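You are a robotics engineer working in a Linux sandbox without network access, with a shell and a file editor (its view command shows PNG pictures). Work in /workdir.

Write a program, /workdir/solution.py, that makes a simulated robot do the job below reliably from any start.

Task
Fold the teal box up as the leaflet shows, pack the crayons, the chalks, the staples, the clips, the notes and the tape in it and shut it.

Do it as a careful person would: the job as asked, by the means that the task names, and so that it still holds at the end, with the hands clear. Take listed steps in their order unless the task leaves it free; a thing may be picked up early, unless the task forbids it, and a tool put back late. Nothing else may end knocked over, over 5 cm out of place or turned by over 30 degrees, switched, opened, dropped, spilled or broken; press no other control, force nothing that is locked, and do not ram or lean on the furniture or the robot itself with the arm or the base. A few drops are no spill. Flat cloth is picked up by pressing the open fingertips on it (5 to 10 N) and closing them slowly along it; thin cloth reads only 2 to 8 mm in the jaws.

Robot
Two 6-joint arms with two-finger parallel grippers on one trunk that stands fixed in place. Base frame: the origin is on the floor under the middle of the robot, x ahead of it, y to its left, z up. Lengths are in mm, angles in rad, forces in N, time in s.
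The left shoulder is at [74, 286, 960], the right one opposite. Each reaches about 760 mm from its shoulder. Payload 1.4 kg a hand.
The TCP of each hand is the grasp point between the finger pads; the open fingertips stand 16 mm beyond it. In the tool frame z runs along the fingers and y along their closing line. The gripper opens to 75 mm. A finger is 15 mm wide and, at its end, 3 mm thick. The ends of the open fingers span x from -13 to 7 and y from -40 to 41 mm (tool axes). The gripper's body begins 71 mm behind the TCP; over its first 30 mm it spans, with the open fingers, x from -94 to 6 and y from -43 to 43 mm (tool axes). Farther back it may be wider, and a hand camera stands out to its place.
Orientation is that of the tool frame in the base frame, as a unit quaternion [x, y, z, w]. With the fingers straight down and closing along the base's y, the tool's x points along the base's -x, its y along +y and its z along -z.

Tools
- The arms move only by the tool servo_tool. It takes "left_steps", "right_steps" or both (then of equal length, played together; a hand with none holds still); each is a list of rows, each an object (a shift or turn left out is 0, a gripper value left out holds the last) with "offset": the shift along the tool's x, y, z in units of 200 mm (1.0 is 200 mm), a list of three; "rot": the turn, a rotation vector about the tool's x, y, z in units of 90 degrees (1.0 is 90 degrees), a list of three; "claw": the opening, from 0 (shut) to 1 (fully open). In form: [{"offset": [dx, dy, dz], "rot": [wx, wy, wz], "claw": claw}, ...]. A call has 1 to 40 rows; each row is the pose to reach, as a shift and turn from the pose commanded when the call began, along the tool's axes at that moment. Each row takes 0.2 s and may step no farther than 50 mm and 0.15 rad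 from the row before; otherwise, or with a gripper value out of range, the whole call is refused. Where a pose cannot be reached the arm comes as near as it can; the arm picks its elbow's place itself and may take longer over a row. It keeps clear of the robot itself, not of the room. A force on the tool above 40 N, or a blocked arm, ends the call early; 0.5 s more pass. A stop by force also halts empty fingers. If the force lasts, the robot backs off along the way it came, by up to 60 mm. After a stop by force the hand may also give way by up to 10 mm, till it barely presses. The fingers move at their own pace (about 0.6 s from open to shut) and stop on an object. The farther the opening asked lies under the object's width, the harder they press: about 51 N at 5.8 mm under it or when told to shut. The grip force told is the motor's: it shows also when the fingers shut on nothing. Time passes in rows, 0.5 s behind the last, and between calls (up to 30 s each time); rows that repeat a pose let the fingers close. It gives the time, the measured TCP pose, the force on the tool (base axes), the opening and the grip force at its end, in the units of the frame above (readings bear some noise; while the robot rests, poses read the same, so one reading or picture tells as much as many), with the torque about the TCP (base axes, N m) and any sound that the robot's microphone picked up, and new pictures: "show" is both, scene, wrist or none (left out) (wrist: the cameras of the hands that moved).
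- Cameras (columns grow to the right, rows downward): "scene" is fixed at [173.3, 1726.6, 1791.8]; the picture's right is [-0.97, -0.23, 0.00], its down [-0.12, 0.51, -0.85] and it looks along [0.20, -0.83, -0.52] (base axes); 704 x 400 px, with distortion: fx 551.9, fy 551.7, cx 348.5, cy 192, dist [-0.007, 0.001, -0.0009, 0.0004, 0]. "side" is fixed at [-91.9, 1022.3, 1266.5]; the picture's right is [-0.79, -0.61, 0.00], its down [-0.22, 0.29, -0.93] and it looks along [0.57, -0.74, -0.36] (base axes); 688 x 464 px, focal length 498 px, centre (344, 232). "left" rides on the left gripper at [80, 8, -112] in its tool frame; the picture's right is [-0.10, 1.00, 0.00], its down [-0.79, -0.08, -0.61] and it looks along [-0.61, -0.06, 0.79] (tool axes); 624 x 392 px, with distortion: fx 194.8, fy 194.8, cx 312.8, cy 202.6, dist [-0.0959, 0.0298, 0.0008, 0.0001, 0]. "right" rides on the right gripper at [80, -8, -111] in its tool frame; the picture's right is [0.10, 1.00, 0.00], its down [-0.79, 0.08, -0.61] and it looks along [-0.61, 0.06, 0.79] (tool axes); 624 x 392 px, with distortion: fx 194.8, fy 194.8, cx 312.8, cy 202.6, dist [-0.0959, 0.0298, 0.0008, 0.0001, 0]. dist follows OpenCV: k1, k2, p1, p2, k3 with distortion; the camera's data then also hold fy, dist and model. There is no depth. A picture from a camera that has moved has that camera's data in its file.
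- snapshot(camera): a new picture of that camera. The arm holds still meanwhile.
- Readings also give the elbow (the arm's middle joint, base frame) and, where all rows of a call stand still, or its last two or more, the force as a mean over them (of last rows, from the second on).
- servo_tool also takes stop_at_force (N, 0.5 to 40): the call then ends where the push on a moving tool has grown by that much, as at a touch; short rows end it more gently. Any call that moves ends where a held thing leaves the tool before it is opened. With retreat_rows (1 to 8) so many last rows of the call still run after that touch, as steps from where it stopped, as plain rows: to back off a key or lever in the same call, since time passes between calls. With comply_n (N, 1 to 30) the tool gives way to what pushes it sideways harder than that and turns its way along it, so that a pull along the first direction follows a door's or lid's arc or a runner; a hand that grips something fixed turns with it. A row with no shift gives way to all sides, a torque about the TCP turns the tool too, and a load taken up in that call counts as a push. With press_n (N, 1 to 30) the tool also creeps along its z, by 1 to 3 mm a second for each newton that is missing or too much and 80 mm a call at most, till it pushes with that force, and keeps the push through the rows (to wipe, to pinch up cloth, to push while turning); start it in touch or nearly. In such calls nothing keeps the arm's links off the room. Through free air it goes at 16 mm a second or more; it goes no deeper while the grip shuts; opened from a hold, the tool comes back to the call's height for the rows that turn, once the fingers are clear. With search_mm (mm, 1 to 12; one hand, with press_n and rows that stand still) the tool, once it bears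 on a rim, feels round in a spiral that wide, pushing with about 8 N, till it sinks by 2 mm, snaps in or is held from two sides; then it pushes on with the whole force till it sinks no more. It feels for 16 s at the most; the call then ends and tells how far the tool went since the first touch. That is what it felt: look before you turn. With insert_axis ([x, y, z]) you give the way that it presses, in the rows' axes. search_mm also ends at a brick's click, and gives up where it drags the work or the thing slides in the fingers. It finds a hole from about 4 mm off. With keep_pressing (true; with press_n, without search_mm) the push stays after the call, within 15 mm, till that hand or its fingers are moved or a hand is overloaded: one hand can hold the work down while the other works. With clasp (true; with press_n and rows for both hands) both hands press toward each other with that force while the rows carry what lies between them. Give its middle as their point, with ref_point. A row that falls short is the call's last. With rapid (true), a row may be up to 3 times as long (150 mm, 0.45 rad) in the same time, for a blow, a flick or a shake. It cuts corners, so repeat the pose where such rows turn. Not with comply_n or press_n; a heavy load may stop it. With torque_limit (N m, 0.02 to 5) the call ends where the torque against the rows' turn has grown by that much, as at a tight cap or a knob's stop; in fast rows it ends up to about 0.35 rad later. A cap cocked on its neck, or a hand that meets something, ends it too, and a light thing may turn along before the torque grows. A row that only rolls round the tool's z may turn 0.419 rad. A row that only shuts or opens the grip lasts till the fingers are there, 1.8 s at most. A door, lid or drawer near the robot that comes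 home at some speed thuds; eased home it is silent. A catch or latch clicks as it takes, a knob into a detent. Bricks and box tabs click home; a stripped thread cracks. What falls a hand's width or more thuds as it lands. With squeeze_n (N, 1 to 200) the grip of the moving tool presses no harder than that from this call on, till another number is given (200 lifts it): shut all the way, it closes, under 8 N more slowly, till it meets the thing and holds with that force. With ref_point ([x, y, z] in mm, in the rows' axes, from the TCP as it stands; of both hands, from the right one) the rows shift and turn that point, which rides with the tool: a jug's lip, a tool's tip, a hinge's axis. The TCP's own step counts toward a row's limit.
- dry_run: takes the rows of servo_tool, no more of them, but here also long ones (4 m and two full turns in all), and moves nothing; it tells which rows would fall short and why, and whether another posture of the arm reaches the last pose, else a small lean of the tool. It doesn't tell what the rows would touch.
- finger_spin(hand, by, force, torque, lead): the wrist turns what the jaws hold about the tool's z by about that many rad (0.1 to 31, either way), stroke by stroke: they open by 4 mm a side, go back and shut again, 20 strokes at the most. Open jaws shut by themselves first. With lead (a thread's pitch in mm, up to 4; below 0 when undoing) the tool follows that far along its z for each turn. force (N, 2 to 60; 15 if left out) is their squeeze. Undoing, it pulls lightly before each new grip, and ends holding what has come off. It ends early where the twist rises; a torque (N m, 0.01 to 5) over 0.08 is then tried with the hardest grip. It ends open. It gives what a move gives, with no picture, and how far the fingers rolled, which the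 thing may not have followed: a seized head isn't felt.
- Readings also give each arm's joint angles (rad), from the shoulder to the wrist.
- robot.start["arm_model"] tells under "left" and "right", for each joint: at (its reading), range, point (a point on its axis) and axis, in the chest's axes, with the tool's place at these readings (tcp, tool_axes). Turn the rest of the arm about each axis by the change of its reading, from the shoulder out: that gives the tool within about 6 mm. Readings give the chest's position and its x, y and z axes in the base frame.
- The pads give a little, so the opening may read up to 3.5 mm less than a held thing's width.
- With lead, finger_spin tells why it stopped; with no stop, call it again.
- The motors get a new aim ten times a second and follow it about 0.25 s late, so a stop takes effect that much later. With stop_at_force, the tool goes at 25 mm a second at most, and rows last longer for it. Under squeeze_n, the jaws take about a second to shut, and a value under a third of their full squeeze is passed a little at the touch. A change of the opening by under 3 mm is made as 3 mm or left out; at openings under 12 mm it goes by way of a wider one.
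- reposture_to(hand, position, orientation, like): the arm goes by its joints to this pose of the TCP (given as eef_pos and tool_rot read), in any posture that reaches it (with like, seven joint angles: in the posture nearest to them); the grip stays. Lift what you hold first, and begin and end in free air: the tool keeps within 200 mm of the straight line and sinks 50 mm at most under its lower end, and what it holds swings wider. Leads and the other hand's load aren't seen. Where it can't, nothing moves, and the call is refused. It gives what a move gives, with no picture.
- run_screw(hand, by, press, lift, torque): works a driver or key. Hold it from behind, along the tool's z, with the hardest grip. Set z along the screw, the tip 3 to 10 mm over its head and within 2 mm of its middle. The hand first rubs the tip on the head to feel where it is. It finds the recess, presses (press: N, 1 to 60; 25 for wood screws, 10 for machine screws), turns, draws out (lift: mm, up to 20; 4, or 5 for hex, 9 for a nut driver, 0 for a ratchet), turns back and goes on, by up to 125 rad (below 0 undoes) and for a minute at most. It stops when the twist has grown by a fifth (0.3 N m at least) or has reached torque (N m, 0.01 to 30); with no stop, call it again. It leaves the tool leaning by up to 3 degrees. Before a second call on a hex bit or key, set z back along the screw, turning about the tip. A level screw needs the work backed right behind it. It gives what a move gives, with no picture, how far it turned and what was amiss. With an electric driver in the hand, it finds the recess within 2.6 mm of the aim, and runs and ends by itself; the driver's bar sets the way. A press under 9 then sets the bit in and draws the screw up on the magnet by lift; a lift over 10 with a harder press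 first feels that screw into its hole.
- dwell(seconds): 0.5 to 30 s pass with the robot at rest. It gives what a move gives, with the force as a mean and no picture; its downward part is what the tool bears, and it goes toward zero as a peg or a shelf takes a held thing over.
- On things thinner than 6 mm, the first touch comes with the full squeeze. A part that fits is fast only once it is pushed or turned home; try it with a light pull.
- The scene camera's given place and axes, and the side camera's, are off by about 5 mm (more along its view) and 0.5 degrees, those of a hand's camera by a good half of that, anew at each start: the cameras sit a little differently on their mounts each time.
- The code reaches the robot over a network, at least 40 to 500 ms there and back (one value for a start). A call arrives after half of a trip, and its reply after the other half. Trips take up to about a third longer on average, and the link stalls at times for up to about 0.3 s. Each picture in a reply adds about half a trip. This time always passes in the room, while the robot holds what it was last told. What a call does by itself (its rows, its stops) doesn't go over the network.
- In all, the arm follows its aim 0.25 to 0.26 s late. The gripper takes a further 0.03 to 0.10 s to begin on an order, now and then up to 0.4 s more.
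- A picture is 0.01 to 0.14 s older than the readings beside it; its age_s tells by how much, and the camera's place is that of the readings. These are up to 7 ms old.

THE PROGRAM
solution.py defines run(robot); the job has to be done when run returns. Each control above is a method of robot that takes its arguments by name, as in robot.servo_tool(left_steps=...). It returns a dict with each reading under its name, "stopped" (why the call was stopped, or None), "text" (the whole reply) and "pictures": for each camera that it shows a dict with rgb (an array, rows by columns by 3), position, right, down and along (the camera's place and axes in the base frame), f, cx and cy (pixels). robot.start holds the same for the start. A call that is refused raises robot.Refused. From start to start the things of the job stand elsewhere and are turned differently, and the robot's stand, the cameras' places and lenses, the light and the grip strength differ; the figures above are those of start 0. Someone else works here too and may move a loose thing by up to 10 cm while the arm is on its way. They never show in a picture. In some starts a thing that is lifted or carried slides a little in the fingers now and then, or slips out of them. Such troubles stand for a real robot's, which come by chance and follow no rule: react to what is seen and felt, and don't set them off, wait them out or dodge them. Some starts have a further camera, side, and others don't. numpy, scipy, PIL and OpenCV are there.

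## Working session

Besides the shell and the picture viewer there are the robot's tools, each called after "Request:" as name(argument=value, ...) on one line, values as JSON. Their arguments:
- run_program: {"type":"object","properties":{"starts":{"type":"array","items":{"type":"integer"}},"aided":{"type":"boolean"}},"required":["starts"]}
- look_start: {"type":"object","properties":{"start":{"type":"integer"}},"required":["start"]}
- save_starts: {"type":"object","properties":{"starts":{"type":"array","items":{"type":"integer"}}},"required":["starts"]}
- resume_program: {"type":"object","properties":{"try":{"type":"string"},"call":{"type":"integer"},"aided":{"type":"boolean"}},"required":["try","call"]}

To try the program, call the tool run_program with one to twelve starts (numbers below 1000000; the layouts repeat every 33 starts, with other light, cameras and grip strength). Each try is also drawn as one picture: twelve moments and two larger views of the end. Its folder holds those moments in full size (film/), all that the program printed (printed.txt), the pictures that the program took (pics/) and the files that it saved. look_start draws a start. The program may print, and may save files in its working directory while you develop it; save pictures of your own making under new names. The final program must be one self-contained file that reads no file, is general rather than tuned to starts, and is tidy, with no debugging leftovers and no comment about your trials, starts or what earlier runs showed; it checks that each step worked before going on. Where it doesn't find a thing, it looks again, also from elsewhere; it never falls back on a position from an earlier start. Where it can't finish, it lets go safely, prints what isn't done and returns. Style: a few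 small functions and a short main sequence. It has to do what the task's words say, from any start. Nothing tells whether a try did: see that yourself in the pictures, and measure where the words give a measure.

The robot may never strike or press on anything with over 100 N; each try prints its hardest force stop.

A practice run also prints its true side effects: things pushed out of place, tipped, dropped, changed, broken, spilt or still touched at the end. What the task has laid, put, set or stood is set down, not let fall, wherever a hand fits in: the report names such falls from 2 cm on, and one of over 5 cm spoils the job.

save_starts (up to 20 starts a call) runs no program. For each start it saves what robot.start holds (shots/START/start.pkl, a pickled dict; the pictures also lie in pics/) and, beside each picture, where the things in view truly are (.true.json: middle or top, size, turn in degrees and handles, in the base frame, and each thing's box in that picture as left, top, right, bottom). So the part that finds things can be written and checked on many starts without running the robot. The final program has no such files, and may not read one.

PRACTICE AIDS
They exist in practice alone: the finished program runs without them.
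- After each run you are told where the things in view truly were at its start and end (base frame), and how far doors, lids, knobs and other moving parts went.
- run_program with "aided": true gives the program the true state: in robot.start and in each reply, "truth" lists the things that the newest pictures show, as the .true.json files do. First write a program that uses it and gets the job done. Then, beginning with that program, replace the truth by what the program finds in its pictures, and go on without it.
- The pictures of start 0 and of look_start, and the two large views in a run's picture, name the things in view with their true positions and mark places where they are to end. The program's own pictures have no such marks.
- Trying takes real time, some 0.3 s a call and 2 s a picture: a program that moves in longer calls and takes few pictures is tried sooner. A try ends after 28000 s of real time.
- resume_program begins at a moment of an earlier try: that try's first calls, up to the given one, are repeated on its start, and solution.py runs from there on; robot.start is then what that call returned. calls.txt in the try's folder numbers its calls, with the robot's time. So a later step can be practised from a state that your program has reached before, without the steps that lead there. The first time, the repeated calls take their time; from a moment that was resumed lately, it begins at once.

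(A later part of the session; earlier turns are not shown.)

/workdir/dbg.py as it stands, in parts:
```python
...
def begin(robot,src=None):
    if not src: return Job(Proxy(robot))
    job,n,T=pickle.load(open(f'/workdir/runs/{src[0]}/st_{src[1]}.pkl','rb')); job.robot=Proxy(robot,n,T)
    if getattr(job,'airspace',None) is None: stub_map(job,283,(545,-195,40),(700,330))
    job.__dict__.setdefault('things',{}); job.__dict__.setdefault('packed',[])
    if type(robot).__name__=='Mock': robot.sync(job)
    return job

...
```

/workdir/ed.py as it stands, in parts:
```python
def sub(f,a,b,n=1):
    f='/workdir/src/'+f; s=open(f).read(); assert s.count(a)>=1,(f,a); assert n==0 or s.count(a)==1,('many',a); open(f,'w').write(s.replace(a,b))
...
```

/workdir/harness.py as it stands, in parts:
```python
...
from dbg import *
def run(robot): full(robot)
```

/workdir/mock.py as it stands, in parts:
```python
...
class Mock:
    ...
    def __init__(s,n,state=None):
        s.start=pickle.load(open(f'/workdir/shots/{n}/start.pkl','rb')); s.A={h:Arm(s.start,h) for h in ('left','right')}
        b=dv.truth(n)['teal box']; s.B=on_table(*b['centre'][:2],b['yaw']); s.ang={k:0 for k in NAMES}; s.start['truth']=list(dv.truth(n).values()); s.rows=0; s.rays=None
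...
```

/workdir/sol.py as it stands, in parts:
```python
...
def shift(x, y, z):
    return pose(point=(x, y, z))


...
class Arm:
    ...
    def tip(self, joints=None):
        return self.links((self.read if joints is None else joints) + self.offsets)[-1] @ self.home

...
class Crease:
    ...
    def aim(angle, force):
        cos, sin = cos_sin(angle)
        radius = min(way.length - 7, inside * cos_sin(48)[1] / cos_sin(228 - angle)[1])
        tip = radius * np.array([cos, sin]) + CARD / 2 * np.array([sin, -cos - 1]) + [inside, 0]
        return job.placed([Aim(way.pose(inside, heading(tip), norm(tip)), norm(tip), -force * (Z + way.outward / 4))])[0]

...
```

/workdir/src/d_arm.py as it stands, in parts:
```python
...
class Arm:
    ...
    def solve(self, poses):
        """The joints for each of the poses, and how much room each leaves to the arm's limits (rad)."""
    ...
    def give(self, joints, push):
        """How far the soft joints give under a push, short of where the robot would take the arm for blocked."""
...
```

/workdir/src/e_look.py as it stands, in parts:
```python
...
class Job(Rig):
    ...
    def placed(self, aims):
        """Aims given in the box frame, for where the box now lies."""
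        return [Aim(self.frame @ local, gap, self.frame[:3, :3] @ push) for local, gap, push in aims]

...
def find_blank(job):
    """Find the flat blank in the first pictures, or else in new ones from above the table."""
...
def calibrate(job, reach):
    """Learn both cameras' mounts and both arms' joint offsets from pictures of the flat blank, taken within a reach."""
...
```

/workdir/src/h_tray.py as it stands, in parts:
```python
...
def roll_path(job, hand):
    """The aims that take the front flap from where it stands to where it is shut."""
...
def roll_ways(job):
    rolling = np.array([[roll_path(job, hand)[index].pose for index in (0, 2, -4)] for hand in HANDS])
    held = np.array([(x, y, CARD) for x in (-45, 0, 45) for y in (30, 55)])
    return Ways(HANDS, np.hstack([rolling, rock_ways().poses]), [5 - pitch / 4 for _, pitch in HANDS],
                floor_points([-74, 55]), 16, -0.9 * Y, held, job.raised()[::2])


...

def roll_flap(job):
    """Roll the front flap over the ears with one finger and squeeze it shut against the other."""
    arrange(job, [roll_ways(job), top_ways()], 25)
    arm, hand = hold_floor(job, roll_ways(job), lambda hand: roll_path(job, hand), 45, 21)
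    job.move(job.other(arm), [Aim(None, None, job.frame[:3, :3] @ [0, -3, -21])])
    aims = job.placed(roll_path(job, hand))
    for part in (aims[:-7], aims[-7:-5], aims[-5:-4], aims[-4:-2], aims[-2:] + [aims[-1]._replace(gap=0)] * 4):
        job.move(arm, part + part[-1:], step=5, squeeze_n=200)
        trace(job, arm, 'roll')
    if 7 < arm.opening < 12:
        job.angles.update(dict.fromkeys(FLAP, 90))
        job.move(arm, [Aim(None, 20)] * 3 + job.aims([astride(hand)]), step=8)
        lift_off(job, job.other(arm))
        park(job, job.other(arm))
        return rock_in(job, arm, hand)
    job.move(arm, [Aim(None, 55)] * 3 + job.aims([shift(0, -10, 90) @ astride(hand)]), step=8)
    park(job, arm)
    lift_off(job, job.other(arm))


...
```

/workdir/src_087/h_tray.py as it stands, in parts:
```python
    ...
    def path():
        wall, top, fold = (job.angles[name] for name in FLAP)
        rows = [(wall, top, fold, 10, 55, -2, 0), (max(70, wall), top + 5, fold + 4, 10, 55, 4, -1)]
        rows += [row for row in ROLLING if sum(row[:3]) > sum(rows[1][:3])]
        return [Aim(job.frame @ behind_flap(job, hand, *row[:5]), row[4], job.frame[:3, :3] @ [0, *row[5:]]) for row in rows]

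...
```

```bash
cd /workdir && export OMP_NUM_THREADS=1 OPENBLAS_NUM_THREADS=1 && cat > /tmp/e2.py <<'E'
import sys; sys.path.insert(0,'/workdir')
from ed import *
sub('h_tray.py',"16, -0.9 * Y, held","16, -0.6 * Y, held")
sub('h_tray.py',"def roll_flap(job):",'''def steadied(arm, aim, axis):
    """An aim set back along an axis, since its downward push shifts the hand where the card gives way."""
    joints = arm.solve(aim.pose)[0]
    drift = (arm.tip(joints + arm.give(joints, aim.push * Z)) - arm.tip(joints))[:3, 3] @ axis
    return aim._replace(pose=shift(*-0.45 * drift * axis) @ aim.pose)


def roll_flap(job):''')
sub('h_tray.py',"    aims = job.placed(roll_path(job, hand))\n","    aims = [steadied(arm, aim, job.frame[:3, 1]) for aim in job.placed(roll_path(job, hand))]\n")
E
python3 /tmp/e2.py && python3 mk.py && cat > /tmp/d3.py <<'E'
import sys,os; sys.path.insert(0,'/workdir')
from mock import *
os.chdir('/tmp/m'); TRACE[0]=0
for n in (28,12):
    m=Mock(n); job=begin(m); find_blank(job); print(n,calibrate(job,620),np.degrees(job.right.offsets))
E
(timeout 560 python3 mockall.py 14 17 > /tmp/ma1.txt 2>&1 &  (python3 /tmp/d3.py 2>&1 | cut -c1-60; timeout 460 python3 mockall.py 28 30) > /tmp/ma2.txt 2>&1; wait); cat /tmp/ma1.txt /tmp/ma2.txt
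```

```text
14 e145 [318. 139.  28.] | l22 l22 >318,139,28=22@6 l22 >418,139,73=0x@16 l0 l0 l0 | >293,229,178=9x@24 L9(6) >418,199,133=11x@31 L9(6) >368,319,-167=0,16x@43 l0 | L12(7) l0 | >318,169,-92=11x@58 L11(6) >418,49,43=11xxx@70 L11(8) >243,199,-137=0,0,11xxx@80 l0 l0 l0 l0 l0 l0 r11 r11 >268,289,-167=5x@110 l5 | >368,19,13=16,0,0,2,0,0,0x@121 r0 r0 l2 r0 r0 l0 | L16(16) rows 4223
17 e252 [ 360.  129. -118.] | l0 l0 l0 l0 l0 l0 | L4(0) >435,189,137=10x@20 L5(2) l12 | >385,219,167=15,0x@33 L10(7) l0 | >335,219,-88=11x@49 L11(6) >410,69,47=11xxx@63 L11(8) >510,159,137=0,2,0x@73 r0 r0 r0 r2 r2 r2 l0 l0 >410,249,-178=5x@101 l5 | >335,-21,2=16,0,0,0,0x@115 r0 r0 r0 r0 drawn r0 drawn r0 | L16(16) rows 4147
3 seel ok 0.94/0.01 d[-5.24 12.14  0.68] |  box 476,335,741 
6 seel ok 0.98/0.00 d[-0.31 -0.81  0.77] |  box 476,335,741 
9 seel ok 0.90/0.01 d[-1.39  0.62  0.65] |  box 476,335,741 
12 seel ok 0.97/0.00 d[0.41 0.35 0.91] |  box 476,335,741 -9
16 seer ok 0.97/0.01 d[-0.28 -0.9   0.26] |  box 476,335,741
19 seer ok 0.95/0.01 d[-0.18 -0.61  0.51] |  box 476,335,741
22 seer ok 0.94/0.01 d[ 0.72 -0.57  1.01] |  box 476,335,741
25 seer ok 0.98/0.00 d[0.24 0.7  0.91] |  box 476,335,741 -9
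28 True [ 0.2  -0.05 -0.08  0.22  0.56  0.77]
3 seel ok 0.97/0.00 d[-2.89 10.55  0.74] |  box 486,277,741 
6 seel ok 0.96/0.01 d[-0.05 -1.38  0.64] |  box 486,277,741 
9 seel ok 0.96/0.00 d[-0.64  0.78  0.7 ] |  box 486,277,741 
12 seel ok 0.97/0.00 d[-0.2   0.35  0.76] |  box 486,277,741
16 seer ok 0.97/0.01 d[-0.34 -1.02  0.64] |  box 486,277,741
19 seer ok 0.98/0.00 d[-0.14 -0.33  0.94] |  box 486,277,741
22 seer ok 0.99/0.00 d[ 0.22 -0.02  0.63] |  box 486,277,741
25 seer ok 0.94/0.00 d[ 0.6   0.26 -0.54] |  box 486,277,741
12 True [ 0.03  0.09 -0.14  0.21  0.03 -0.1 ]
28 e285 [476. 335.  -9.] | l116 l116 >476,335,-9=116@6 l116 >426,305,66=0x@17 l0 l0 l0 | >351,275,-159=7x@31 L7(4) >426,185,111=7x@44 L7(2) >401,155,156=0,14x@62 l0 | L8(8) l0 | >376,155,-84=13x@78 L13(9) >426,155,51=11xxx@91 L11(8) >526,155,141=4,1,0x@101 r4 r4 r4 r1 r1 r1 l0 l0 >426,185,171=5x@130 l5 | >376,35,171=16,18,0,2,1x@146 r18 r0 r2 r1 drawn r8 drawn r11 | R16(16) rows 4199
30 e330 [ 443.  255. -104.] | l0 l0 l0 l0 l0 l0 | >393,195,-89=17x@13 L17(9) >443,195,136=10x@21 L6(3) >418,165,151=0,17x@32 l0 | L11(11) l0 | >393,195,-89=14x@49 L9(6) >443,105,46=13xxx@61 L13(8) >593,195,76=0,0,269x@70 l0 l0 l0 l0 l0 l0 >518,195,16=0x@85 l0 l0 >443,255,-14=5x@98 l5 | >418,105,16=16,24,2,4x@110 l2 l4 r24 drawn r20 drawn r17 drawn drawn r9 | L16(16) rows 4191
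```

```bash
cd /workdir && cp -r src src_093 && sed 's/full(robot)/full(robot,minutes=98)/' harness.py > solution.py && cat solution.py
```

```text
import os; os.environ["OMP_NUM_THREADS"]=os.environ["OPENBLAS_NUM_THREADS"]="1"
import sys; sys.path.insert(0,'/workdir')
from dbg import *
def run(robot): full(robot,minutes=98)
```

Request:
run_program(starts=[33,34,37,42,47,50,28,63,12,20,26,31], aided=true)

```text
start 33: the program ran to its end; ended at 2599 s after 1238 calls; force stops 7, the hardest at 46 N; side effects: none; picture: runs/093_start33/film.png
truly, at the start (base frame, mm): teal box middle [463.0, 122.0, 741.0], turned -69.0 degrees; crayons middle [338.0, -229.0, 761.0], turned 61.0 degrees; teal box inside top [465.0, 122.0, 743.0], turned -69.0 degrees; chalks middle [392.0, -133.0, 761.0], turned 61.0 degrees; staples middle [415.0, -272.0, 760.0], turned 61.0 degrees; clips middle [469.0, -176.0, 761.0], turned 61.0 degrees; notes middle [491.0, -315.0, 761.0], turned 61.0 degrees; tape middle [546.0, -219.0, 761.0], turned 61.0 degrees; teal box inner wall middle [325.0, 69.0, 741.0], turned to 0.0 degrees (shut 90.0, open 0.0); teal box wall top middle [349.0, 78.0, 741.0], turned to -0.0 degrees (shut 90.0, open 0.0); teal box front wall middle [373.0, 87.0, 741.0], turned to -0.0 degrees (shut 90.0, open 0.0); teal box right front ear middle [417.0, -34.0, 741.0], turned to -0.0 degrees (shut 90.0, open 0.0); teal box left front ear middle [325.0, 206.0, 741.0], turned to -0.0 degrees (shut 90.0, open 0.0); order board middle [442.0, -224.0, 746.0], turned 61.0 degrees; teal box right side middle [510.0, 1.0, 741.0], turned to 0.0 degrees (shut 90.0, open 0.0); teal box left side middle [417.0, 242.0, 741.0], turned to 0.0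 degrees (shut 90.0, open 0.0)
truly, at the end (base frame, mm): teal box middle [326.0, 58.0, 741.0], turned 1.0 degrees; crayons middle [262.0, 64.0, 752.0], turned 91.0 degrees; teal box inside top [326.0, 60.0, 743.0], turned 1.0 degrees; chalks middle [264.0, 69.0, 770.0], turned 92.0 degrees; staples middle [323.0, 69.0, 769.0], turned 91.0 degrees; clips middle [324.0, 69.0, 752.0], turned 91.0 degrees; notes middle [384.0, 73.0, 752.0], turned -179.0 degrees; tape middle [381.0, 71.0, 770.0], turned -125.0 degrees; order board middle [442.0, -224.0, 746.0], turned 61.0 degrees; teal box left back ear middle [243.0, 128.0, 764.0], turned to 89.4 degrees (shut 90.0, open 0.0); yellow t-shirt middle [402.0, -796.0, 766.0], its own corners (two of the hem, then the upper outer ends) [[420.0, -804.0, 741.0], [386.0, -745.0, 741.0], [364.0, -709.0, 745.0], [468.0, -869.0, 741.0]], the middle of its top edge [402.0, -681.0, 741.0], 24% lying open; teal box back wall middle [324.0, 133.0, 764.0], turned to 87.4 degrees (shut 90.0, open 0.0)
truly, parts that move: teal box inner wall turns from 90 (shut) to 0 (open) degrees: 0 at the start, -5.8 to 109.2 on the way, 96.8 at the end; teal box wall top turns from 90 (shut) to 0 (open) degrees: -0 at the start, -0 to 98.4 on the way, 82.2 at the end; teal box front wall turns from 90 (shut) to 0 (open) degrees: -0 at the start, -0 to 91.4 on the way, 89.4 at the end; teal box right front ear turns from 90 (shut) to 0 (open) degrees: -0 at the start, -78.8 to 153.6 on the way, 89.6 at the end; teal box left front ear turns from 90 (shut) to 0 (open) degrees: -0 at the start, -78.8 to 148.3 on the way, 89.6 at the end; teal box right side turns from 90 (shut) to 0 (open) degrees: 0 at the start, 0 to 162.6 on the way, 89 at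 the end; teal box left side turns from 90 (shut) to 0 (open) degrees: 0 at the start, 0 to 162.8 on the way, 89.6 at the end; teal box back wall turns from 90 (shut) to 0 (open) degrees: -0 at the start, -1.2 to 90.6 on the way, 87.4 at the end
get_beari:46 fold_side:314 fold_fron:393 lock_wall:647 fold_back:1036 pack_all:1168 2645s stops 11 BAD 9
#### 1233 recover

start 34: the program ran to its end; ended at 2329 s after 1036 calls; force stops 1, the hardest at 40 N; side effects: clips was let fall 4 cm into its place; picture: runs/093_start34/film.png
truly, at the start (base frame, mm): teal box middle [431.0, 255.0, 741.0], turned -61.0 degrees; crayons middle [422.0, -102.0, 761.0], turned 99.0 degrees; teal box inside top [432.0, 256.0, 743.0], turned -61.0 degrees; chalks middle [406.0, 7.0, 761.0], turned 99.0 degrees; staples middle [509.0, -88.0, 760.0], turned 99.0 degrees; clips middle [493.0, 20.0, 761.0], turned 99.0 degrees; notes middle [596.0, -75.0, 761.0], turned 99.0 degrees; tape middle [580.0, 34.0, 761.0], turned 99.0 degrees; teal box front wall middle [347.0, 208.0, 741.0], turned to -0.0 degrees (shut 90.0, open 0.0); teal box wall top middle [324.0, 195.0, 741.0], turned to -0.0 degrees (shut 90.0, open 0.0); teal box inner wall middle [302.0, 183.0, 741.0], turned to 0.0 degrees (shut 90.0, open 0.0); teal box right front ear middle [408.0, 94.0, 741.0], turned to -0.0 degrees (shut 90.0, open 0.0); teal box right side middle [494.0, 143.0, 741.0], turned to 0.0 degrees (shut 90.0, open 0.0); teal box left front ear middle [281.0, 319.0, 741.0], turned to -0.0 degrees (shut 90.0, open 0.0); teal box left side middle [367.0, 368.0, 741.0], turned to 0.0 degrees (shut 90.0, open 0.0); order board middle [501.0, -34.0, 746.0], turned 99.0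 degrees
truly, at the end (base frame, mm): teal box middle [307.0, 160.0, 741.0], turned -2.0 degrees; crayons middle [246.0, 177.0, 752.0], turned 89.0 degrees; teal box inside top [307.0, 162.0, 743.0], turned -2.0 degrees; chalks middle [245.0, 178.0, 770.0], turned 88.0 degrees; staples middle [302.0, 180.0, 751.0], turned 87.0 degrees; clips middle [486.0, 26.0, 761.0], turned 98.0 degrees; notes middle [365.0, 175.0, 770.0], turned 178.0 degrees; tape middle [365.0, 171.0, 752.0], turned 36.0 degrees; teal box left back ear middle [228.0, 233.0, 764.0], turned to 89.4 degrees (shut 90.0, open 0.0); teal box back wall middle [309.0, 235.0, 764.0], turned to 87.3 degrees (shut 90.0, open 0.0); yellow t-shirt middle [402.0, -696.0, 766.0], its own corners (two of the hem, then the upper outer ends) [[420.0, -704.0, 741.0], [386.0, -645.0, 741.0], [364.0, -609.0, 745.0], [468.0, -769.0, 741.0]], the middle of its top edge [402.0, -581.0, 741.0], 24% lying open; teal box left lid wing middle [209.0, 167.0, 769.0], turned to 103.1 degrees (shut 90.0, open 0.0); teal box right back ear middle [390.0, 228.0, 764.0], turned to 89.4 degrees (shut 90.0, open 0.0); teal box lid middle [307.0, 167.0, 786.0], turned to 93.3 degrees (shut 90.0, open 0.0); teal box left side middle [200.0, 163.0, 764.0], turned to 89.5 degrees (shut 90.0, open 0.0); teal box right lid wing middle [405.0, 161.0, 769.0], turned to 103.2 degrees (shut 90.0, open 0.0)
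truly, parts that move: teal box front wall turns from 90 (shut) to 0 (open) degrees: -0 at the start, -0 to 92.6 on the way, 89.4 at the end; teal box wall top turns from 90 (shut) to 0 (open) degrees: -0 at the start, -0 to 98.5 on the way, 84.7 at the end; teal box inner wall turns from 90 (shut) to 0 (open) degrees: 0 at the start, -6.7 to 110.5 on the way, 94.3 at the end; teal box right front ear turns from 90 (shut) to 0 (open) degrees: -0 at the start, -65.6 to 150.6 on the way, 89.6 at the end; teal box right side turns from 90 (shut) to 0 (open) degrees: 0 at the start, 0 to 158.4 on the way, 89.1 at the end; teal box left front ear turns from 90 (shut) to 0 (open) degrees: -0 at the start, -78.8 to 143 on the way, 89.6 at the end; teal box left side turns from 90 (shut) to 0 (open) degrees: 0 at the start, 0 to 163 on the way, 89.5 at the end; teal box back wall turns from 90 (shut) to 0 (open) degrees: -0 at the start, -1.1 to 90.6 on the way, 87.3 at the end
get_beari:46 fold_side:187 fold_fron:286 lock_wall:517 fold_back:834 pack_all:966 2338s stops 3 BAD 9
#### 1031 recover

start 37: the program ran to its end; ended at 2190 s after 920 calls; force stops 1, the hardest at 40 N; side effects: none; picture: runs/093_start37/film.png
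truly, at the start (base frame, mm): teal box middle [342.0, 160.0, 741.0], turned 15.0 degrees; crayons middle [503.0, -194.0, 761.0], turned -133.0 degrees; teal box inside top [341.0, 162.0, 743.0], turned 15.0 degrees; chalks middle [428.0, -274.0, 761.0], turned -133.0 degrees; staples middle [439.0, -134.0, 760.0], turned -133.0 degrees; clips middle [364.0, -214.0, 761.0], turned -133.0 degrees; notes middle [375.0, -74.0, 761.0], turned -133.0 degrees; tape middle [300.0, -154.0, 761.0], turned -133.0 degrees; teal box left front ear middle [242.0, 32.0, 741.0], turned to -0.0 degrees (shut 90.0, open 0.0); order board middle [401.0, -174.0, 746.0], turned -133.0 degrees; teal box left side middle [217.0, 128.0, 741.0], turned to 0.0 degrees (shut 90.0, open 0.0); teal box front wall middle [366.0, 67.0, 741.0], turned to -0.0 degrees (shut 90.0, open 0.0); teal box wall top middle [373.0, 42.0, 741.0], turned to -0.0 degrees (shut 90.0, open 0.0); teal box inner wall middle [379.0, 17.0, 741.0], turned to -0.0 degrees (shut 90.0, open 0.0); teal box left back ear middle [193.0, 221.0, 741.0], turned to 0.0 degrees (shut 90.0, open 0.0); teal box back wall middle [317.0, 254.0, 741.0], turned to -0.0 degrees (shut 90.0, open 0.0)
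truly, at the end (base frame, mm): teal box middle [366.0, 75.0, 741.0], turned 12.0 degrees; crayons middle [305.0, 76.0, 752.0], turned -78.0 degrees; teal box inside top [366.0, 76.0, 743.0], turned 12.0 degrees; chalks middle [302.0, 75.0, 770.0], turned -78.0 degrees; staples middle [360.0, 90.0, 769.0], turned -78.0 degrees; clips middle [362.0, 88.0, 752.0], turned -78.0 degrees; notes middle [421.0, 99.0, 752.0], turned 102.0 degrees; tape middle [422.0, 104.0, 770.0], turned -90.0 degrees; yellow t-shirt middle [352.0, -746.0, 766.0], its own corners (two of the hem, then the upper outer ends) [[370.0, -754.0, 741.0], [336.0, -695.0, 741.0], [314.0, -659.0, 745.0], [418.0, -819.0, 741.0]], the middle of its top edge [352.0, -631.0, 741.0], 24% lying open; order board middle [402.0, -174.0, 746.0], turned -133.0 degrees; teal box left back ear middle [272.0, 128.0, 764.0], turned to 89.4 degrees (shut 90.0, open 0.0); teal box back wall middle [351.0, 148.0, 764.0], turned to 87.4 degrees (shut 90.0, open 0.0); teal box right back ear middle [431.0, 161.0, 764.0], turned to 89.4 degrees (shut 90.0, open 0.0)
truly, parts that move: teal box left front ear turns from 90 (shut) to 0 (open) degrees: -0 at the start, -75.7 to 143.8 on the way, 89.6 at the end; teal box left side turns from 90 (shut) to 0 (open) degrees: 0 at the start, 0 to 161.6 on the way, 89.6 at the end; teal box front wall turns from 90 (shut) to 0 (open) degrees: -0 at the start, -0 to 91.4 on the way, 89.4 at the end; teal box wall top turns from 90 (shut) to 0 (open) degrees: -0 at the start, -0.1 to 95.9 on the way, 86.6 at the end; teal box inner wall turns from 90 (shut) to 0 (open) degrees: -0 at the start, -0.1 to 107 on the way, 92.5 at the end; teal box left back ear turns from 90 (shut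) to 0 (open) degrees: 0 at the start, -76.2 to 151.1 on the way, 89.4 at the end; teal box back wall turns from 90 (shut) to 0 (open) degrees: -0 at the start, -1 to 90.6 on the way, 87.4 at the end; teal box right side turns from 90 (shut) to 0 (open) degrees: 0 at the start, 0 to 162.6 on the way, 89.3 at the end
get_beari:46 fold_side:289 fold_fron:391 lock_wall:460 fold_back:737 pack_all:869 shut_lid:919 2143s stops 1 BAD 0
The box is folded, packed and shut.

start 42: the program ran to its end; ended at 2605 s after 1124 calls; force stops 1, the hardest at 40 N; side effects: none; picture: runs/093_start42/film.png
truly, at the start (base frame, mm): teal box middle [516.0, 316.0, 741.0], turned 43.0 degrees; crayons middle [716.0, -165.0, 761.0], turned -170.0 degrees; teal box inside top [515.0, 317.0, 743.0], turned 43.0 degrees; chalks middle [607.0, -184.0, 761.0], turned -170.0 degrees; staples middle [701.0, -79.0, 760.0], turned -170.0 degrees; clips middle [592.0, -97.0, 761.0], turned -170.0 degrees; notes middle [686.0, 8.0, 761.0], turned -170.0 degrees; tape middle [577.0, -11.0, 761.0], turned -170.0 degrees; teal box left side middle [422.0, 227.0, 741.0], turned to 0.0 degrees (shut 90.0, open 0.0); teal box left back ear middle [356.0, 297.0, 741.0], turned to 0.0 degrees (shut 90.0, open 0.0); teal box left front ear middle [490.0, 155.0, 741.0], turned to -0.0 degrees (shut 90.0, open 0.0); teal box left lid wing middle [298.0, 373.0, 741.0], turned to 0.0 degrees (shut 90.0, open 0.0); teal box back wall middle [450.0, 386.0, 741.0], turned to -0.0 degrees (shut 90.0, open 0.0); teal box front wall middle [583.0, 246.0, 741.0], turned to -0.0 degrees (shut 90.0, open 0.0); teal box wall top middle [600.0, 227.0, 741.0], turned to -0.0 degrees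 (shut 90.0, open 0.0); teal box inner wall middle [618.0, 208.0, 741.0], turned to -0.0 degrees (shut 90.0, open 0.0)
truly, at the end (base frame, mm): teal box middle [446.0, 147.0, 741.0], turned 9.0 degrees; crayons middle [381.0, 157.0, 770.0], turned -85.0 degrees; teal box inside top [445.0, 149.0, 743.0], turned 9.0 degrees; chalks middle [382.0, 156.0, 752.0], turned -82.0 degrees; staples middle [444.0, 162.0, 769.0], turned -80.0 degrees; clips middle [439.0, 163.0, 752.0], turned -80.0 degrees; notes middle [500.0, 172.0, 770.0], turned -80.0 degrees; tape middle [501.0, 172.0, 752.0], turned 109.0 degrees; teal box left back ear middle [355.0, 205.0, 763.0], turned to 89.4 degrees (shut 90.0, open 0.0); teal box back wall middle [434.0, 222.0, 764.0], turned to 87.2 degrees (shut 90.0, open 0.0); teal box left lid wing middle [348.0, 136.0, 770.0], turned to 103.1 degrees (shut 90.0, open 0.0); yellow t-shirt middle [502.0, -696.0, 766.0], its own corners (two of the hem, then the upper outer ends) [[520.0, -704.0, 741.0], [486.0, -645.0, 741.0], [464.0, -609.0, 745.0], [568.0, -769.0, 741.0]], the middle of its top edge [502.0, -581.0, 741.0], 24% lying open; teal box left side middle [341.0, 131.0, 764.0], turned to 91.3 degrees (shut 90.0, open 0.0); teal box lid middle [444.0, 154.0, 787.0], turned to 92.4 degrees (shut 90.0, open 0.0); teal box right back ear middle [515.0, 230.0, 764.0], turned to 89.4 degrees (shut 90.0, open 0.0)
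truly, parts that move: teal box left side turns from 90 (shut) to 0 (open) degrees: 0 at the start, 0 to 162.4 on the way, 91.3 at the end; teal box left back ear turns from 90 (shut) to 0 (open) degrees: 0 at the start, -78.8 to 157.3 on the way, 89.4 at the end; teal box left front ear turns from 90 (shut) to 0 (open) degrees: -0 at the start, -78.6 to 155.5 on the way, 89.6 at the end; teal box left lid wing turns from 90 (shut) to 0 (open) degrees: 0 at the start, 0 to 172 on the way, 103.1 at the end; teal box back wall turns from 90 (shut) to 0 (open) degrees: -0 at the start, -1.1 to 90.6 on the way, 87.2 at the end; teal box front wall turns from 90 (shut) to 0 (open) degrees: -0 at the start, -1.5 to 90.8 on the way, 89.4 at the end; teal box wall top turns from 90 (shut) to 0 (open) degrees: -0 at the start, -0 to 99.4 on the way, 87.1 at the end; teal box inner wall turns from 90 (shut) to 0 (open) degrees: -0 at the start, -0 to 109.4 on the way, 91.9 at the end
get_beari:46 fold_side:207 fold_fron:330 lock_wall:434 fold_back:753 pack_all:996 shut_lid:1123 2499s stops 1 BAD 1
The box is folded, packed and shut.

start 47: the program ran to its end; ended at 2392 s after 1210 calls; force stops 0; side effects: none; picture: runs/093_start47/film.png
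truly, at the start (base frame, mm): teal box middle [318.0, 139.0, 741.0], turned 28.0 degrees; crayons middle [392.0, -322.0, 761.0], turned 177.0 degrees; teal box inside top [317.0, 141.0, 743.0], turned 28.0 degrees; chalks middle [282.0, -316.0, 761.0], turned 177.0 degrees; staples middle [397.0, -234.0, 760.0], turned 177.0 degrees; clips middle [287.0, -228.0, 761.0], turned 177.0 degrees; notes middle [402.0, -146.0, 761.0], turned 177.0 degrees; tape middle [292.0, -140.0, 761.0], turned 177.0 degrees; teal box left front ear middle [252.0, -10.0, 741.0], turned to -0.0 degrees (shut 90.0, open 0.0); teal box left side middle [204.0, 78.0, 741.0], turned to 0.0 degrees (shut 90.0, open 0.0); teal box front wall middle [364.0, 54.0, 741.0], turned to -0.0 degrees (shut 90.0, open 0.0); teal box wall top middle [376.0, 31.0, 741.0], turned to -0.0 degrees (shut 90.0, open 0.0); teal box inner wall middle [388.0, 9.0, 741.0], turned to -0.0 degrees (shut 90.0, open 0.0); order board middle [342.0, -231.0, 746.0], turned 177.0 degrees; teal box left back ear middle [159.0, 162.0, 741.0], turned to 0.0 degrees (shut 90.0, open 0.0); teal box back wall middle [272.0, 224.0, 741.0], turned to -0.0 degrees (shut 90.0, open 0.0)
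truly, at the end (base frame, mm): teal box middle [325.0, 6.0, 741.0], turned 0.0 degrees; crayons middle [263.0, 21.0, 752.0], turned -89.0 degrees; teal box inside top [325.0, 7.0, 743.0], turned 0.0 degrees; chalks middle [262.0, 16.0, 770.0], turned -89.0 degrees; staples middle [321.0, 22.0, 769.0], turned -90.0 degrees; clips middle [323.0, 19.0, 752.0], turned -90.0 degrees; notes middle [382.0, 26.0, 752.0], turned -180.0 degrees; tape middle [385.0, 31.0, 770.0], turned -144.0 degrees; order board middle [342.0, -231.0, 746.0], turned 177.0 degrees; teal box left lid wing middle [227.0, 72.0, 842.0], turned to 102.6 degrees (shut 90.0, open 0.0); teal box lid middle [325.0, 89.0, 844.0], turned to 53.0 degrees (shut 90.0, open 0.0); yellow t-shirt middle [302.0, -846.0, 766.0], its own corners (two of the hem, then the upper outer ends) [[320.0, -854.0, 741.0], [286.0, -795.0, 741.0], [264.0, -759.0, 745.0], [368.0, -919.0, 741.0]], the middle of its top edge [302.0, -731.0, 741.0], 24% lying open; teal box lid flap middle [325.0, 59.0, 924.0], turned to 27.4 degrees (shut 90.0, open 0.0)
truly, parts that move: teal box left front ear turns from 90 (shut) to 0 (open) degrees: -0 at the start, -78.5 to 152 on the way, 89.6 at the end; teal box left side turns from 90 (shut) to 0 (open) degrees: 0 at the start, 0 to 162.4 on the way, 89.2 at the end; teal box front wall turns from 90 (shut) to 0 (open) degrees: -0 at the start, -0 to 92.3 on the way, 89.4 at the end; teal box wall top turns from 90 (shut) to 0 (open) degrees: -0 at the start, -0 to 95.5 on the way, 84.6 at the end; teal box inner wall turns from 90 (shut) to 0 (open) degrees: -0 at the start, -0 to 109.4 on the way, 94.4 at the end; teal box left back ear turns from 90 (shut) to 0 (open) degrees: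 0 at the start, -78.8 to 152.9 on the way, 86.4 at the end; teal box back wall turns from 90 (shut) to 0 (open) degrees: -0 at the start, -1.1 to 90.6 on the way, 52.3 at the end; teal box right front ear turns from 90 (shut) to 0 (open) degrees: -0 at the start, -78.8 to 143.6 on the way, 89.6 at the end
get_beari:46 fold_side:309 fold_fron:419 lock_wall:526 fold_back:858 pack_all:996 2490s stops 1 BAD 28
#### 1205 recover

start 50: the program ran to its end; ended at 2136 s after 1075 calls; force stops 0; side effects: none; picture: runs/093_start50/film.png
truly, at the start (base frame, mm): teal box middle [360.0, 129.0, 741.0], turned -118.0 degrees; crayons middle [571.0, -156.0, 761.0], turned -84.0 degrees; teal box inside top [362.0, 128.0, 743.0], turned -118.0 degrees; chalks middle [583.0, -265.0, 761.0], turned -84.0 degrees; staples middle [483.0, -166.0, 760.0], turned -84.0 degrees; clips middle [495.0, -275.0, 761.0], turned -84.0 degrees; notes middle [396.0, -175.0, 761.0], turned -84.0 degrees; tape middle [408.0, -284.0, 761.0], turned -84.0 degrees; teal box right front ear middle [212.0, 62.0, 741.0], turned to -0.0 degrees (shut 90.0, open 0.0); teal box right side middle [299.0, 15.0, 741.0], turned to 0.0 degrees (shut 90.0, open 0.0); teal box front wall middle [275.0, 175.0, 741.0], turned to -0.0 degrees (shut 90.0, open 0.0); teal box wall top middle [252.0, 187.0, 741.0], turned to -0.0 degrees (shut 90.0, open 0.0); teal box inner wall middle [230.0, 199.0, 741.0], turned to -0.0 degrees (shut 90.0, open 0.0); teal box right back ear middle [384.0, -30.0, 741.0], turned to 0.0 degrees (shut 90.0, open 0.0); order board middle [489.0, -220.0, 746.0], turned -84.0 degrees; teal box back wall middle [446.0, 84.0, 741.0], turned to -0.0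 degrees (shut 90.0, open 0.0)
truly, at the end (base frame, mm): teal box middle [341.0, 39.0, 741.0], turned -8.0 degrees; crayons middle [284.0, 64.0, 752.0], turned -98.0 degrees; teal box inside top [341.0, 41.0, 743.0], turned -8.0 degrees; chalks middle [551.0, -269.0, 774.0], turned -84.0 degrees; staples middle [343.0, 50.0, 769.0], turned -98.0 degrees; clips middle [343.0, 50.0, 752.0], turned -98.0 degrees; notes middle [401.0, 43.0, 752.0], turned -7.0 degrees; tape middle [399.0, 43.0, 770.0], turned -34.0 degrees; teal box lid flap middle [373.0, 268.0, 849.0], turned to 66.5 degrees (shut 90.0, open 0.0); teal box left lid wing middle [267.0, 219.0, 812.0], turned to 103.0 degrees (shut 90.0, open 0.0); teal box lid middle [365.0, 212.0, 796.0], turned to 5.5 degrees (shut 90.0, open 0.0); teal box right lid wing middle [462.0, 192.0, 812.0], turned to 103.2 degrees (shut 90.0, open 0.0); teal box left back ear middle [270.0, 125.0, 765.0], turned to 80.5 degrees (shut 90.0, open 0.0); teal box back wall middle [354.0, 133.0, 751.0], turned to 25.2 degrees (shut 90.0, open 0.0); yellow t-shirt middle [352.0, -846.0, 766.0], its own corners (two of the hem, then the upper outer ends) [[370.0, -854.0, 741.0], [336.0, -795.0, 741.0], [314.0, -759.0, 745.0], [418.0, -919.0, 741.0]], the middle of its top edge [352.0, -731.0, 741.0], 24% lying open
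truly, parts that move: teal box right front ear turns from 90 (shut) to 0 (open) degrees: -0 at the start, -78.8 to 154.2 on the way, 89.6 at the end; teal box right side turns from 90 (shut) to 0 (open) degrees: 0 at the start, 0 to 162.7 on the way, 89.2 at the end; teal box front wall turns from 90 (shut) to 0 (open) degrees: -0 at the start, -0 to 93.3 on the way, 89.5 at the end; teal box wall top turns from 90 (shut) to 0 (open) degrees: -0 at the start, -0.1 to 97.6 on the way, 79 at the end; teal box inner wall turns from 90 (shut) to 0 (open) degrees: -0 at the start, -0.1 to 108.5 on the way, 99.9 at the end; teal box right back ear turns from 90 (shut) to 0 (open) degrees: 0 at the start, -78.8 to 152.5 on the way, 81.9 at the end; teal box back wall turns from 90 (shut) to 0 (open) degrees: -0 at the start, -1 to 75.8 on the way, 25.2 at the end; teal box left side turns from 90 (shut) to 0 (open) degrees: 0 at the start, 0 to 157.5 on the way, 88.6 at the end
get_beari:46 fold_side:174 fold_fron:250 lock_wall:371 fold_back:781 2188s stops 3 BAD 0
#### 1071 recover

start 28: the program ran to its end; ended at 2245 s after 981 calls; force stops 0; side effects: none; picture: runs/093_start28/film.png
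truly, at the start (base frame, mm): teal box middle [476.0, 335.0, 741.0], turned -9.0 degrees; crayons middle [600.0, -72.0, 761.0], turned -36.0 degrees; teal box inside top [476.0, 337.0, 743.0], turned -9.0 degrees; chalks middle [689.0, -137.0, 761.0], turned -36.0 degrees; staples middle [548.0, -143.0, 760.0], turned -36.0 degrees; clips middle [637.0, -208.0, 761.0], turned -36.0 degrees; notes middle [497.0, -215.0, 761.0], turned -36.0 degrees; tape middle [585.0, -279.0, 761.0], turned -36.0 degrees; teal box left front ear middle [333.0, 257.0, 741.0], turned to -0.0 degrees (shut 90.0, open 0.0); teal box inner wall middle [453.0, 189.0, 741.0], turned to 0.0 degrees (shut 90.0, open 0.0); teal box wall top middle [457.0, 214.0, 741.0], turned to -0.0 degrees (shut 90.0, open 0.0); teal box front wall middle [461.0, 239.0, 741.0], turned to -0.0 degrees (shut 90.0, open 0.0); teal box left side middle [349.0, 355.0, 741.0], turned to 0.0 degrees (shut 90.0, open 0.0); teal box right front ear middle [588.0, 217.0, 741.0], turned to -0.0 degrees (shut 90.0, open 0.0); teal box left back ear middle [364.0, 450.0, 741.0], turned to 0.0 degrees (shut 90.0, open 0.0); teal box right side middle [604.0, 315.0, 741.0], turned to 0.0 degrees (shut 90.0, open 0.0)
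truly, at the end (base frame, mm): teal box middle [354.0, -15.0, 741.0], turned -1.0 degrees; crayons middle [292.0, -3.0, 752.0], turned 89.0 degrees; teal box inside top [354.0, -14.0, 743.0], turned -1.0 degrees; chalks middle [293.0, -4.0, 770.0], turned 90.0 degrees; staples middle [352.0, -2.0, 769.0], turned 89.0 degrees; clips middle [351.0, -2.0, 752.0], turned 90.0 degrees; notes middle [411.0, -5.0, 752.0], turned 90.0 degrees; tape middle [413.0, -4.0, 770.0], turned 152.0 degrees; yellow t-shirt middle [452.0, -746.0, 766.0], its own corners (two of the hem, then the upper outer ends) [[470.0, -754.0, 741.0], [436.0, -695.0, 741.0], [414.0, -659.0, 745.0], [518.0, -819.0, 741.0]], the middle of its top edge [452.0, -631.0, 741.0], 24% lying open
truly, parts that move: teal box left front ear turns from 90 (shut) to 0 (open) degrees: -0 at the start, -68.2 to 142.7 on the way, 89.6 at the end; teal box inner wall turns from 90 (shut) to 0 (open) degrees: 0 at the start, 0 to 109.4 on the way, 93.4 at the end; teal box wall top turns from 90 (shut) to 0 (open) degrees: -0 at the start, -0.1 to 99.3 on the way, 85.6 at the end; teal box front wall turns from 90 (shut) to 0 (open) degrees: -0 at the start, -0.1 to 91.4 on the way, 89.4 at the end; teal box left side turns from 90 (shut) to 0 (open) degrees: 0 at the start, 0 to 159.3 on the way, 89.6 at the end; teal box right front ear turns from 90 (shut) to 0 (open) degrees: -0 at the start, -62.3 to 152.8 on the way, 89.6 at the end; teal box left back ear turns from 90 (shut) to 0 (open) degrees: 0 at the start, -68.6 to 149.8 on the way, 90.1 at the end; teal box right side turns from 90 (shut) to 0 (open) degrees: 0 at the start, 0 to 157.3 on the way, 89.6 at the end
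get_beari:46 fold_side:291 fold_fron:390 lock_wall:497 fold_back:787 pack_all:936 shut_lid:980 2332s stops 0 BAD 2
The box is folded, packed and shut.

start 63: the program ran to its end; ended at 1737 s after 815 calls; force stops 0; side effects: none; picture: runs/093_start63/film.png
truly, at the start (base frame, mm): teal box middle [443.0, 255.0, 741.0], turned -104.0 degrees; crayons middle [723.0, -59.0, 761.0], turned -105.0 degrees; teal box inside top [445.0, 255.0, 743.0], turned -104.0 degrees; chalks middle [694.0, -165.0, 761.0], turned -105.0 degrees; staples middle [638.0, -36.0, 760.0], turned -105.0 degrees; clips middle [609.0, -142.0, 761.0], turned -105.0 degrees; notes middle [553.0, -13.0, 761.0], turned -105.0 degrees; tape middle [524.0, -119.0, 761.0], turned -105.0 degrees; teal box right front ear middle [315.0, 154.0, 741.0], turned to -0.0 degrees (shut 90.0, open 0.0); teal box right side middle [411.0, 130.0, 741.0], turned to 0.0 degrees (shut 90.0, open 0.0); teal box front wall middle [349.0, 279.0, 741.0], turned to -0.0 degrees (shut 90.0, open 0.0); teal box wall top middle [324.0, 285.0, 741.0], turned to -0.0 degrees (shut 90.0, open 0.0); teal box inner wall middle [300.0, 291.0, 741.0], turned to -0.0 degrees (shut 90.0, open 0.0); teal box right back ear middle [505.0, 106.0, 741.0], turned to 0.0 degrees (shut 90.0, open 0.0); teal box back wall middle [537.0, 231.0, 741.0], turned to -0.0 degrees (shut 90.0, open 0.0); teal box left front ear middle [379.0, 405.0, 741.0], turned to -0.0 degrees (shut 90.0, open 0.0)
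truly, at the end (base frame, mm): teal box middle [431.0, 305.0, 741.0], turned -17.0 degrees; crayons middle [723.0, -59.0, 761.0], turned -105.0 degrees; teal box inside top [431.0, 306.0, 743.0], turned -17.0 degrees; chalks middle [694.0, -165.0, 761.0], turned -105.0 degrees; staples middle [638.0, -36.0, 760.0], turned -105.0 degrees; clips middle [609.0, -142.0, 761.0], turned -105.0 degrees; notes middle [553.0, -13.0, 761.0], turned -105.0 degrees; tape middle [524.0, -119.0, 761.0], turned -105.0 degrees; teal box left lid wing middle [392.0, 514.0, 768.0], turned to 103.1 degrees (shut 90.0, open 0.0); teal box left back ear middle [375.0, 402.0, 764.0], turned to 76.8 degrees (shut 90.0, open 0.0); teal box left side middle [329.0, 336.0, 764.0], turned to 89.4 degrees (shut 90.0, open 0.0); teal box left front ear middle [335.0, 260.0, 764.0], turned to 89.6 degrees (shut 90.0, open 0.0); teal box back wall middle [459.0, 397.0, 744.0], turned to 5.9 degrees (shut 90.0, open 0.0); teal box lid middle [486.0, 484.0, 751.0], turned to -1.7 degrees (shut 90.0, open 0.0); teal box lid flap middle [507.0, 555.0, 774.0], turned to 68.8 degrees (shut 90.0, open 0.0); teal box wall top middle [410.0, 237.0, 787.0], turned to 84.9 degrees (shut 90.0, open 0.0)
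truly, parts that move: teal box right front ear turns from 90 (shut) to 0 (open) degrees: -0 at the start, -78.8 to 159.2 on the way, 89.7 at the end; teal box right side turns from 90 (shut) to 0 (open) degrees: 0 at the start, 0 to 163 on the way, 90.1 at the end; teal box front wall turns from 90 (shut) to 0 (open) degrees: -0 at the start, -0 to 91.4 on the way, 89.4 at the end; teal box wall top turns from 90 (shut) to 0 (open) degrees: -0 at the start, -0.1 to 98.3 on the way, 84.9 at the end; teal box inner wall turns from 90 (shut) to 0 (open) degrees: -0 at the start, -0 to 110.6 on the way, 94.1 at the end; teal box right back ear turns from 90 (shut) to 0 (open) degrees: 0 at the start, -78.8 to 153.5 on the way, 80.2 at the end; teal box back wall turns from 90 (shut) to 0 (open) degrees: -0 at the start, -1.1 to 25.3 on the way, 5.9 at the end; teal box left front ear turns from 90 (shut) to 0 (open) degrees: -0 at the start, -78.8 to 149.3 on the way, 89.6 at the end
get_beari:46 fold_side:245 fold_fron:325 lock_wall:394 1882s stops 1 BAD 0
#### 810 recover

start 12: the program ran to its end; ended at 1402 s after 582 calls; force stops 0; side effects: none; picture: runs/093_start12/film.png
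truly, at the start (base frame, mm): teal box middle [486.0, 277.0, 741.0], turned -84.0 degrees; crayons middle [380.0, -12.0, 761.0], turned -2.0 degrees; teal box inside top [488.0, 277.0, 743.0], turned -84.0 degrees; chalks middle [490.0, -17.0, 761.0], turned -2.0 degrees; staples middle [376.0, -100.0, 760.0], turned -2.0 degrees; clips middle [486.0, -104.0, 761.0], turned -2.0 degrees; notes middle [372.0, -188.0, 761.0], turned -2.0 degrees; tape middle [482.0, -192.0, 761.0], turned -2.0 degrees; teal box right front ear middle [401.0, 138.0, 741.0], turned to -0.0 degrees (shut 90.0, open 0.0); teal box inner wall middle [339.0, 261.0, 741.0], turned to 0.0 degrees (shut 90.0, open 0.0); teal box wall top middle [364.0, 264.0, 741.0], turned to -0.0 degrees (shut 90.0, open 0.0); teal box front wall middle [390.0, 267.0, 741.0], turned to -0.0 degrees (shut 90.0, open 0.0); teal box right side middle [500.0, 149.0, 741.0], turned to 0.0 degrees (shut 90.0, open 0.0); yellow t-shirt middle [402.0, -696.0, 766.0], its own corners (two of the hem, then the upper outer ends) [[420.0, -704.0, 741.0], [386.0, -645.0, 741.0], [364.0, -609.0, 745.0], [468.0, -769.0, 741.0]], the middle of its top edge [402.0, -581.0, 741.0], 24% lying open; teal box left front ear middle [373.0, 395.0, 741.0], turned to -0.0 degrees (shut 90.0, open 0.0); teal box right back ear middle [595.0, 160.0, 741.0], turned to 0.0 degrees (shut 90.0, open 0.0)
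truly, at the end (base frame, mm): teal box middle [418.0, 300.0, 741.0], turned 134.0 degrees; crayons middle [380.0, -12.0, 761.0], turned -2.0 degrees; teal box inside top [417.0, 299.0, 743.0], turned 134.0 degrees; chalks middle [490.0, -17.0, 761.0], turned -2.0 degrees; staples middle [376.0, -100.0, 760.0], turned -2.0 degrees; clips middle [486.0, -104.0, 761.0], turned -2.0 degrees; notes middle [372.0, -188.0, 761.0], turned -2.0 degrees; tape middle [482.0, -192.0, 761.0], turned -2.0 degrees; teal box right side middle [342.0, 378.0, 764.0], turned to 84.7 degrees (shut 90.0, open 0.0); teal box right back ear middle [266.0, 328.0, 762.0], turned to -44.1 degrees (shut 90.0, open 0.0); teal box right front ear middle [414.0, 409.0, 767.0], turned to 83.1 degrees (shut 90.0, open 0.0); teal box right lid wing middle [198.0, 251.0, 742.0], turned to 0.1 degrees (shut 90.0, open 0.0); teal box inner wall middle [495.0, 376.0, 805.0], turned to 1.4 degrees (shut 90.0, open 0.0); teal box wall top middle [491.0, 372.0, 780.0], turned to 23.8 degrees (shut 90.0, open 0.0); yellow t-shirt middle [402.0, -696.0, 766.0], its own corners (two of the hem, then the upper outer ends) [[420.0, -704.0, 741.0], [386.0, -645.0, 741.0], [364.0, -609.0, 745.0], [468.0, -769.0, 741.0]], the middle of its top edge [402.0, -581.0, 741.0], 24% lying open; teal box front wall middle [481.0, 362.0, 759.0], turned to 51.6 degrees (shut 90.0, open 0.0)
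truly, parts that move: teal box right front ear turns from 90 (shut) to 0 (open) degrees: -0 at the start, -78.4 to 149.3 on the way, 83.1 at the end; teal box inner wall turns from 90 (shut) to 0 (open) degrees: 0 at the start, -5.1 to 11.4 on the way, 1.4 at the end; teal box wall top turns from 90 (shut) to 0 (open) degrees: -0 at the start, -0 to 48.3 on the way, 23.8 at the end; teal box front wall turns from 90 (shut) to 0 (open) degrees: -0 at the start, -0 to 90.8 on the way, 51.6 at the end; teal box right side turns from 90 (shut) to 0 (open) degrees: 0 at the start, 0 to 162.4 on the way, 84.7 at the end; teal box left front ear turns from 90 (shut) to 0 (open) degrees: -0 at the start, -56.8 to 143.5 on the way, 81.1 at the end; teal box right back ear turns from 90 (shut) to 0 (open) degrees: 0 at the start, -78.8 to 0.5 on the way, -44.1 at the end; teal box back wall turns from 90 (shut) to 0 (open) degrees: -0 at the start, -1.2 to 0.6 on the way, 0 at the end
get_beari:46 fold_side:177 fold_fron:286 1704s stops 5 BAD 0
#### 577 recover

start 20: the program ran to its end; ended at 2188 s after 982 calls; force stops 1, the hardest at 40 N; side effects: none; picture: runs/093_start20/film.png
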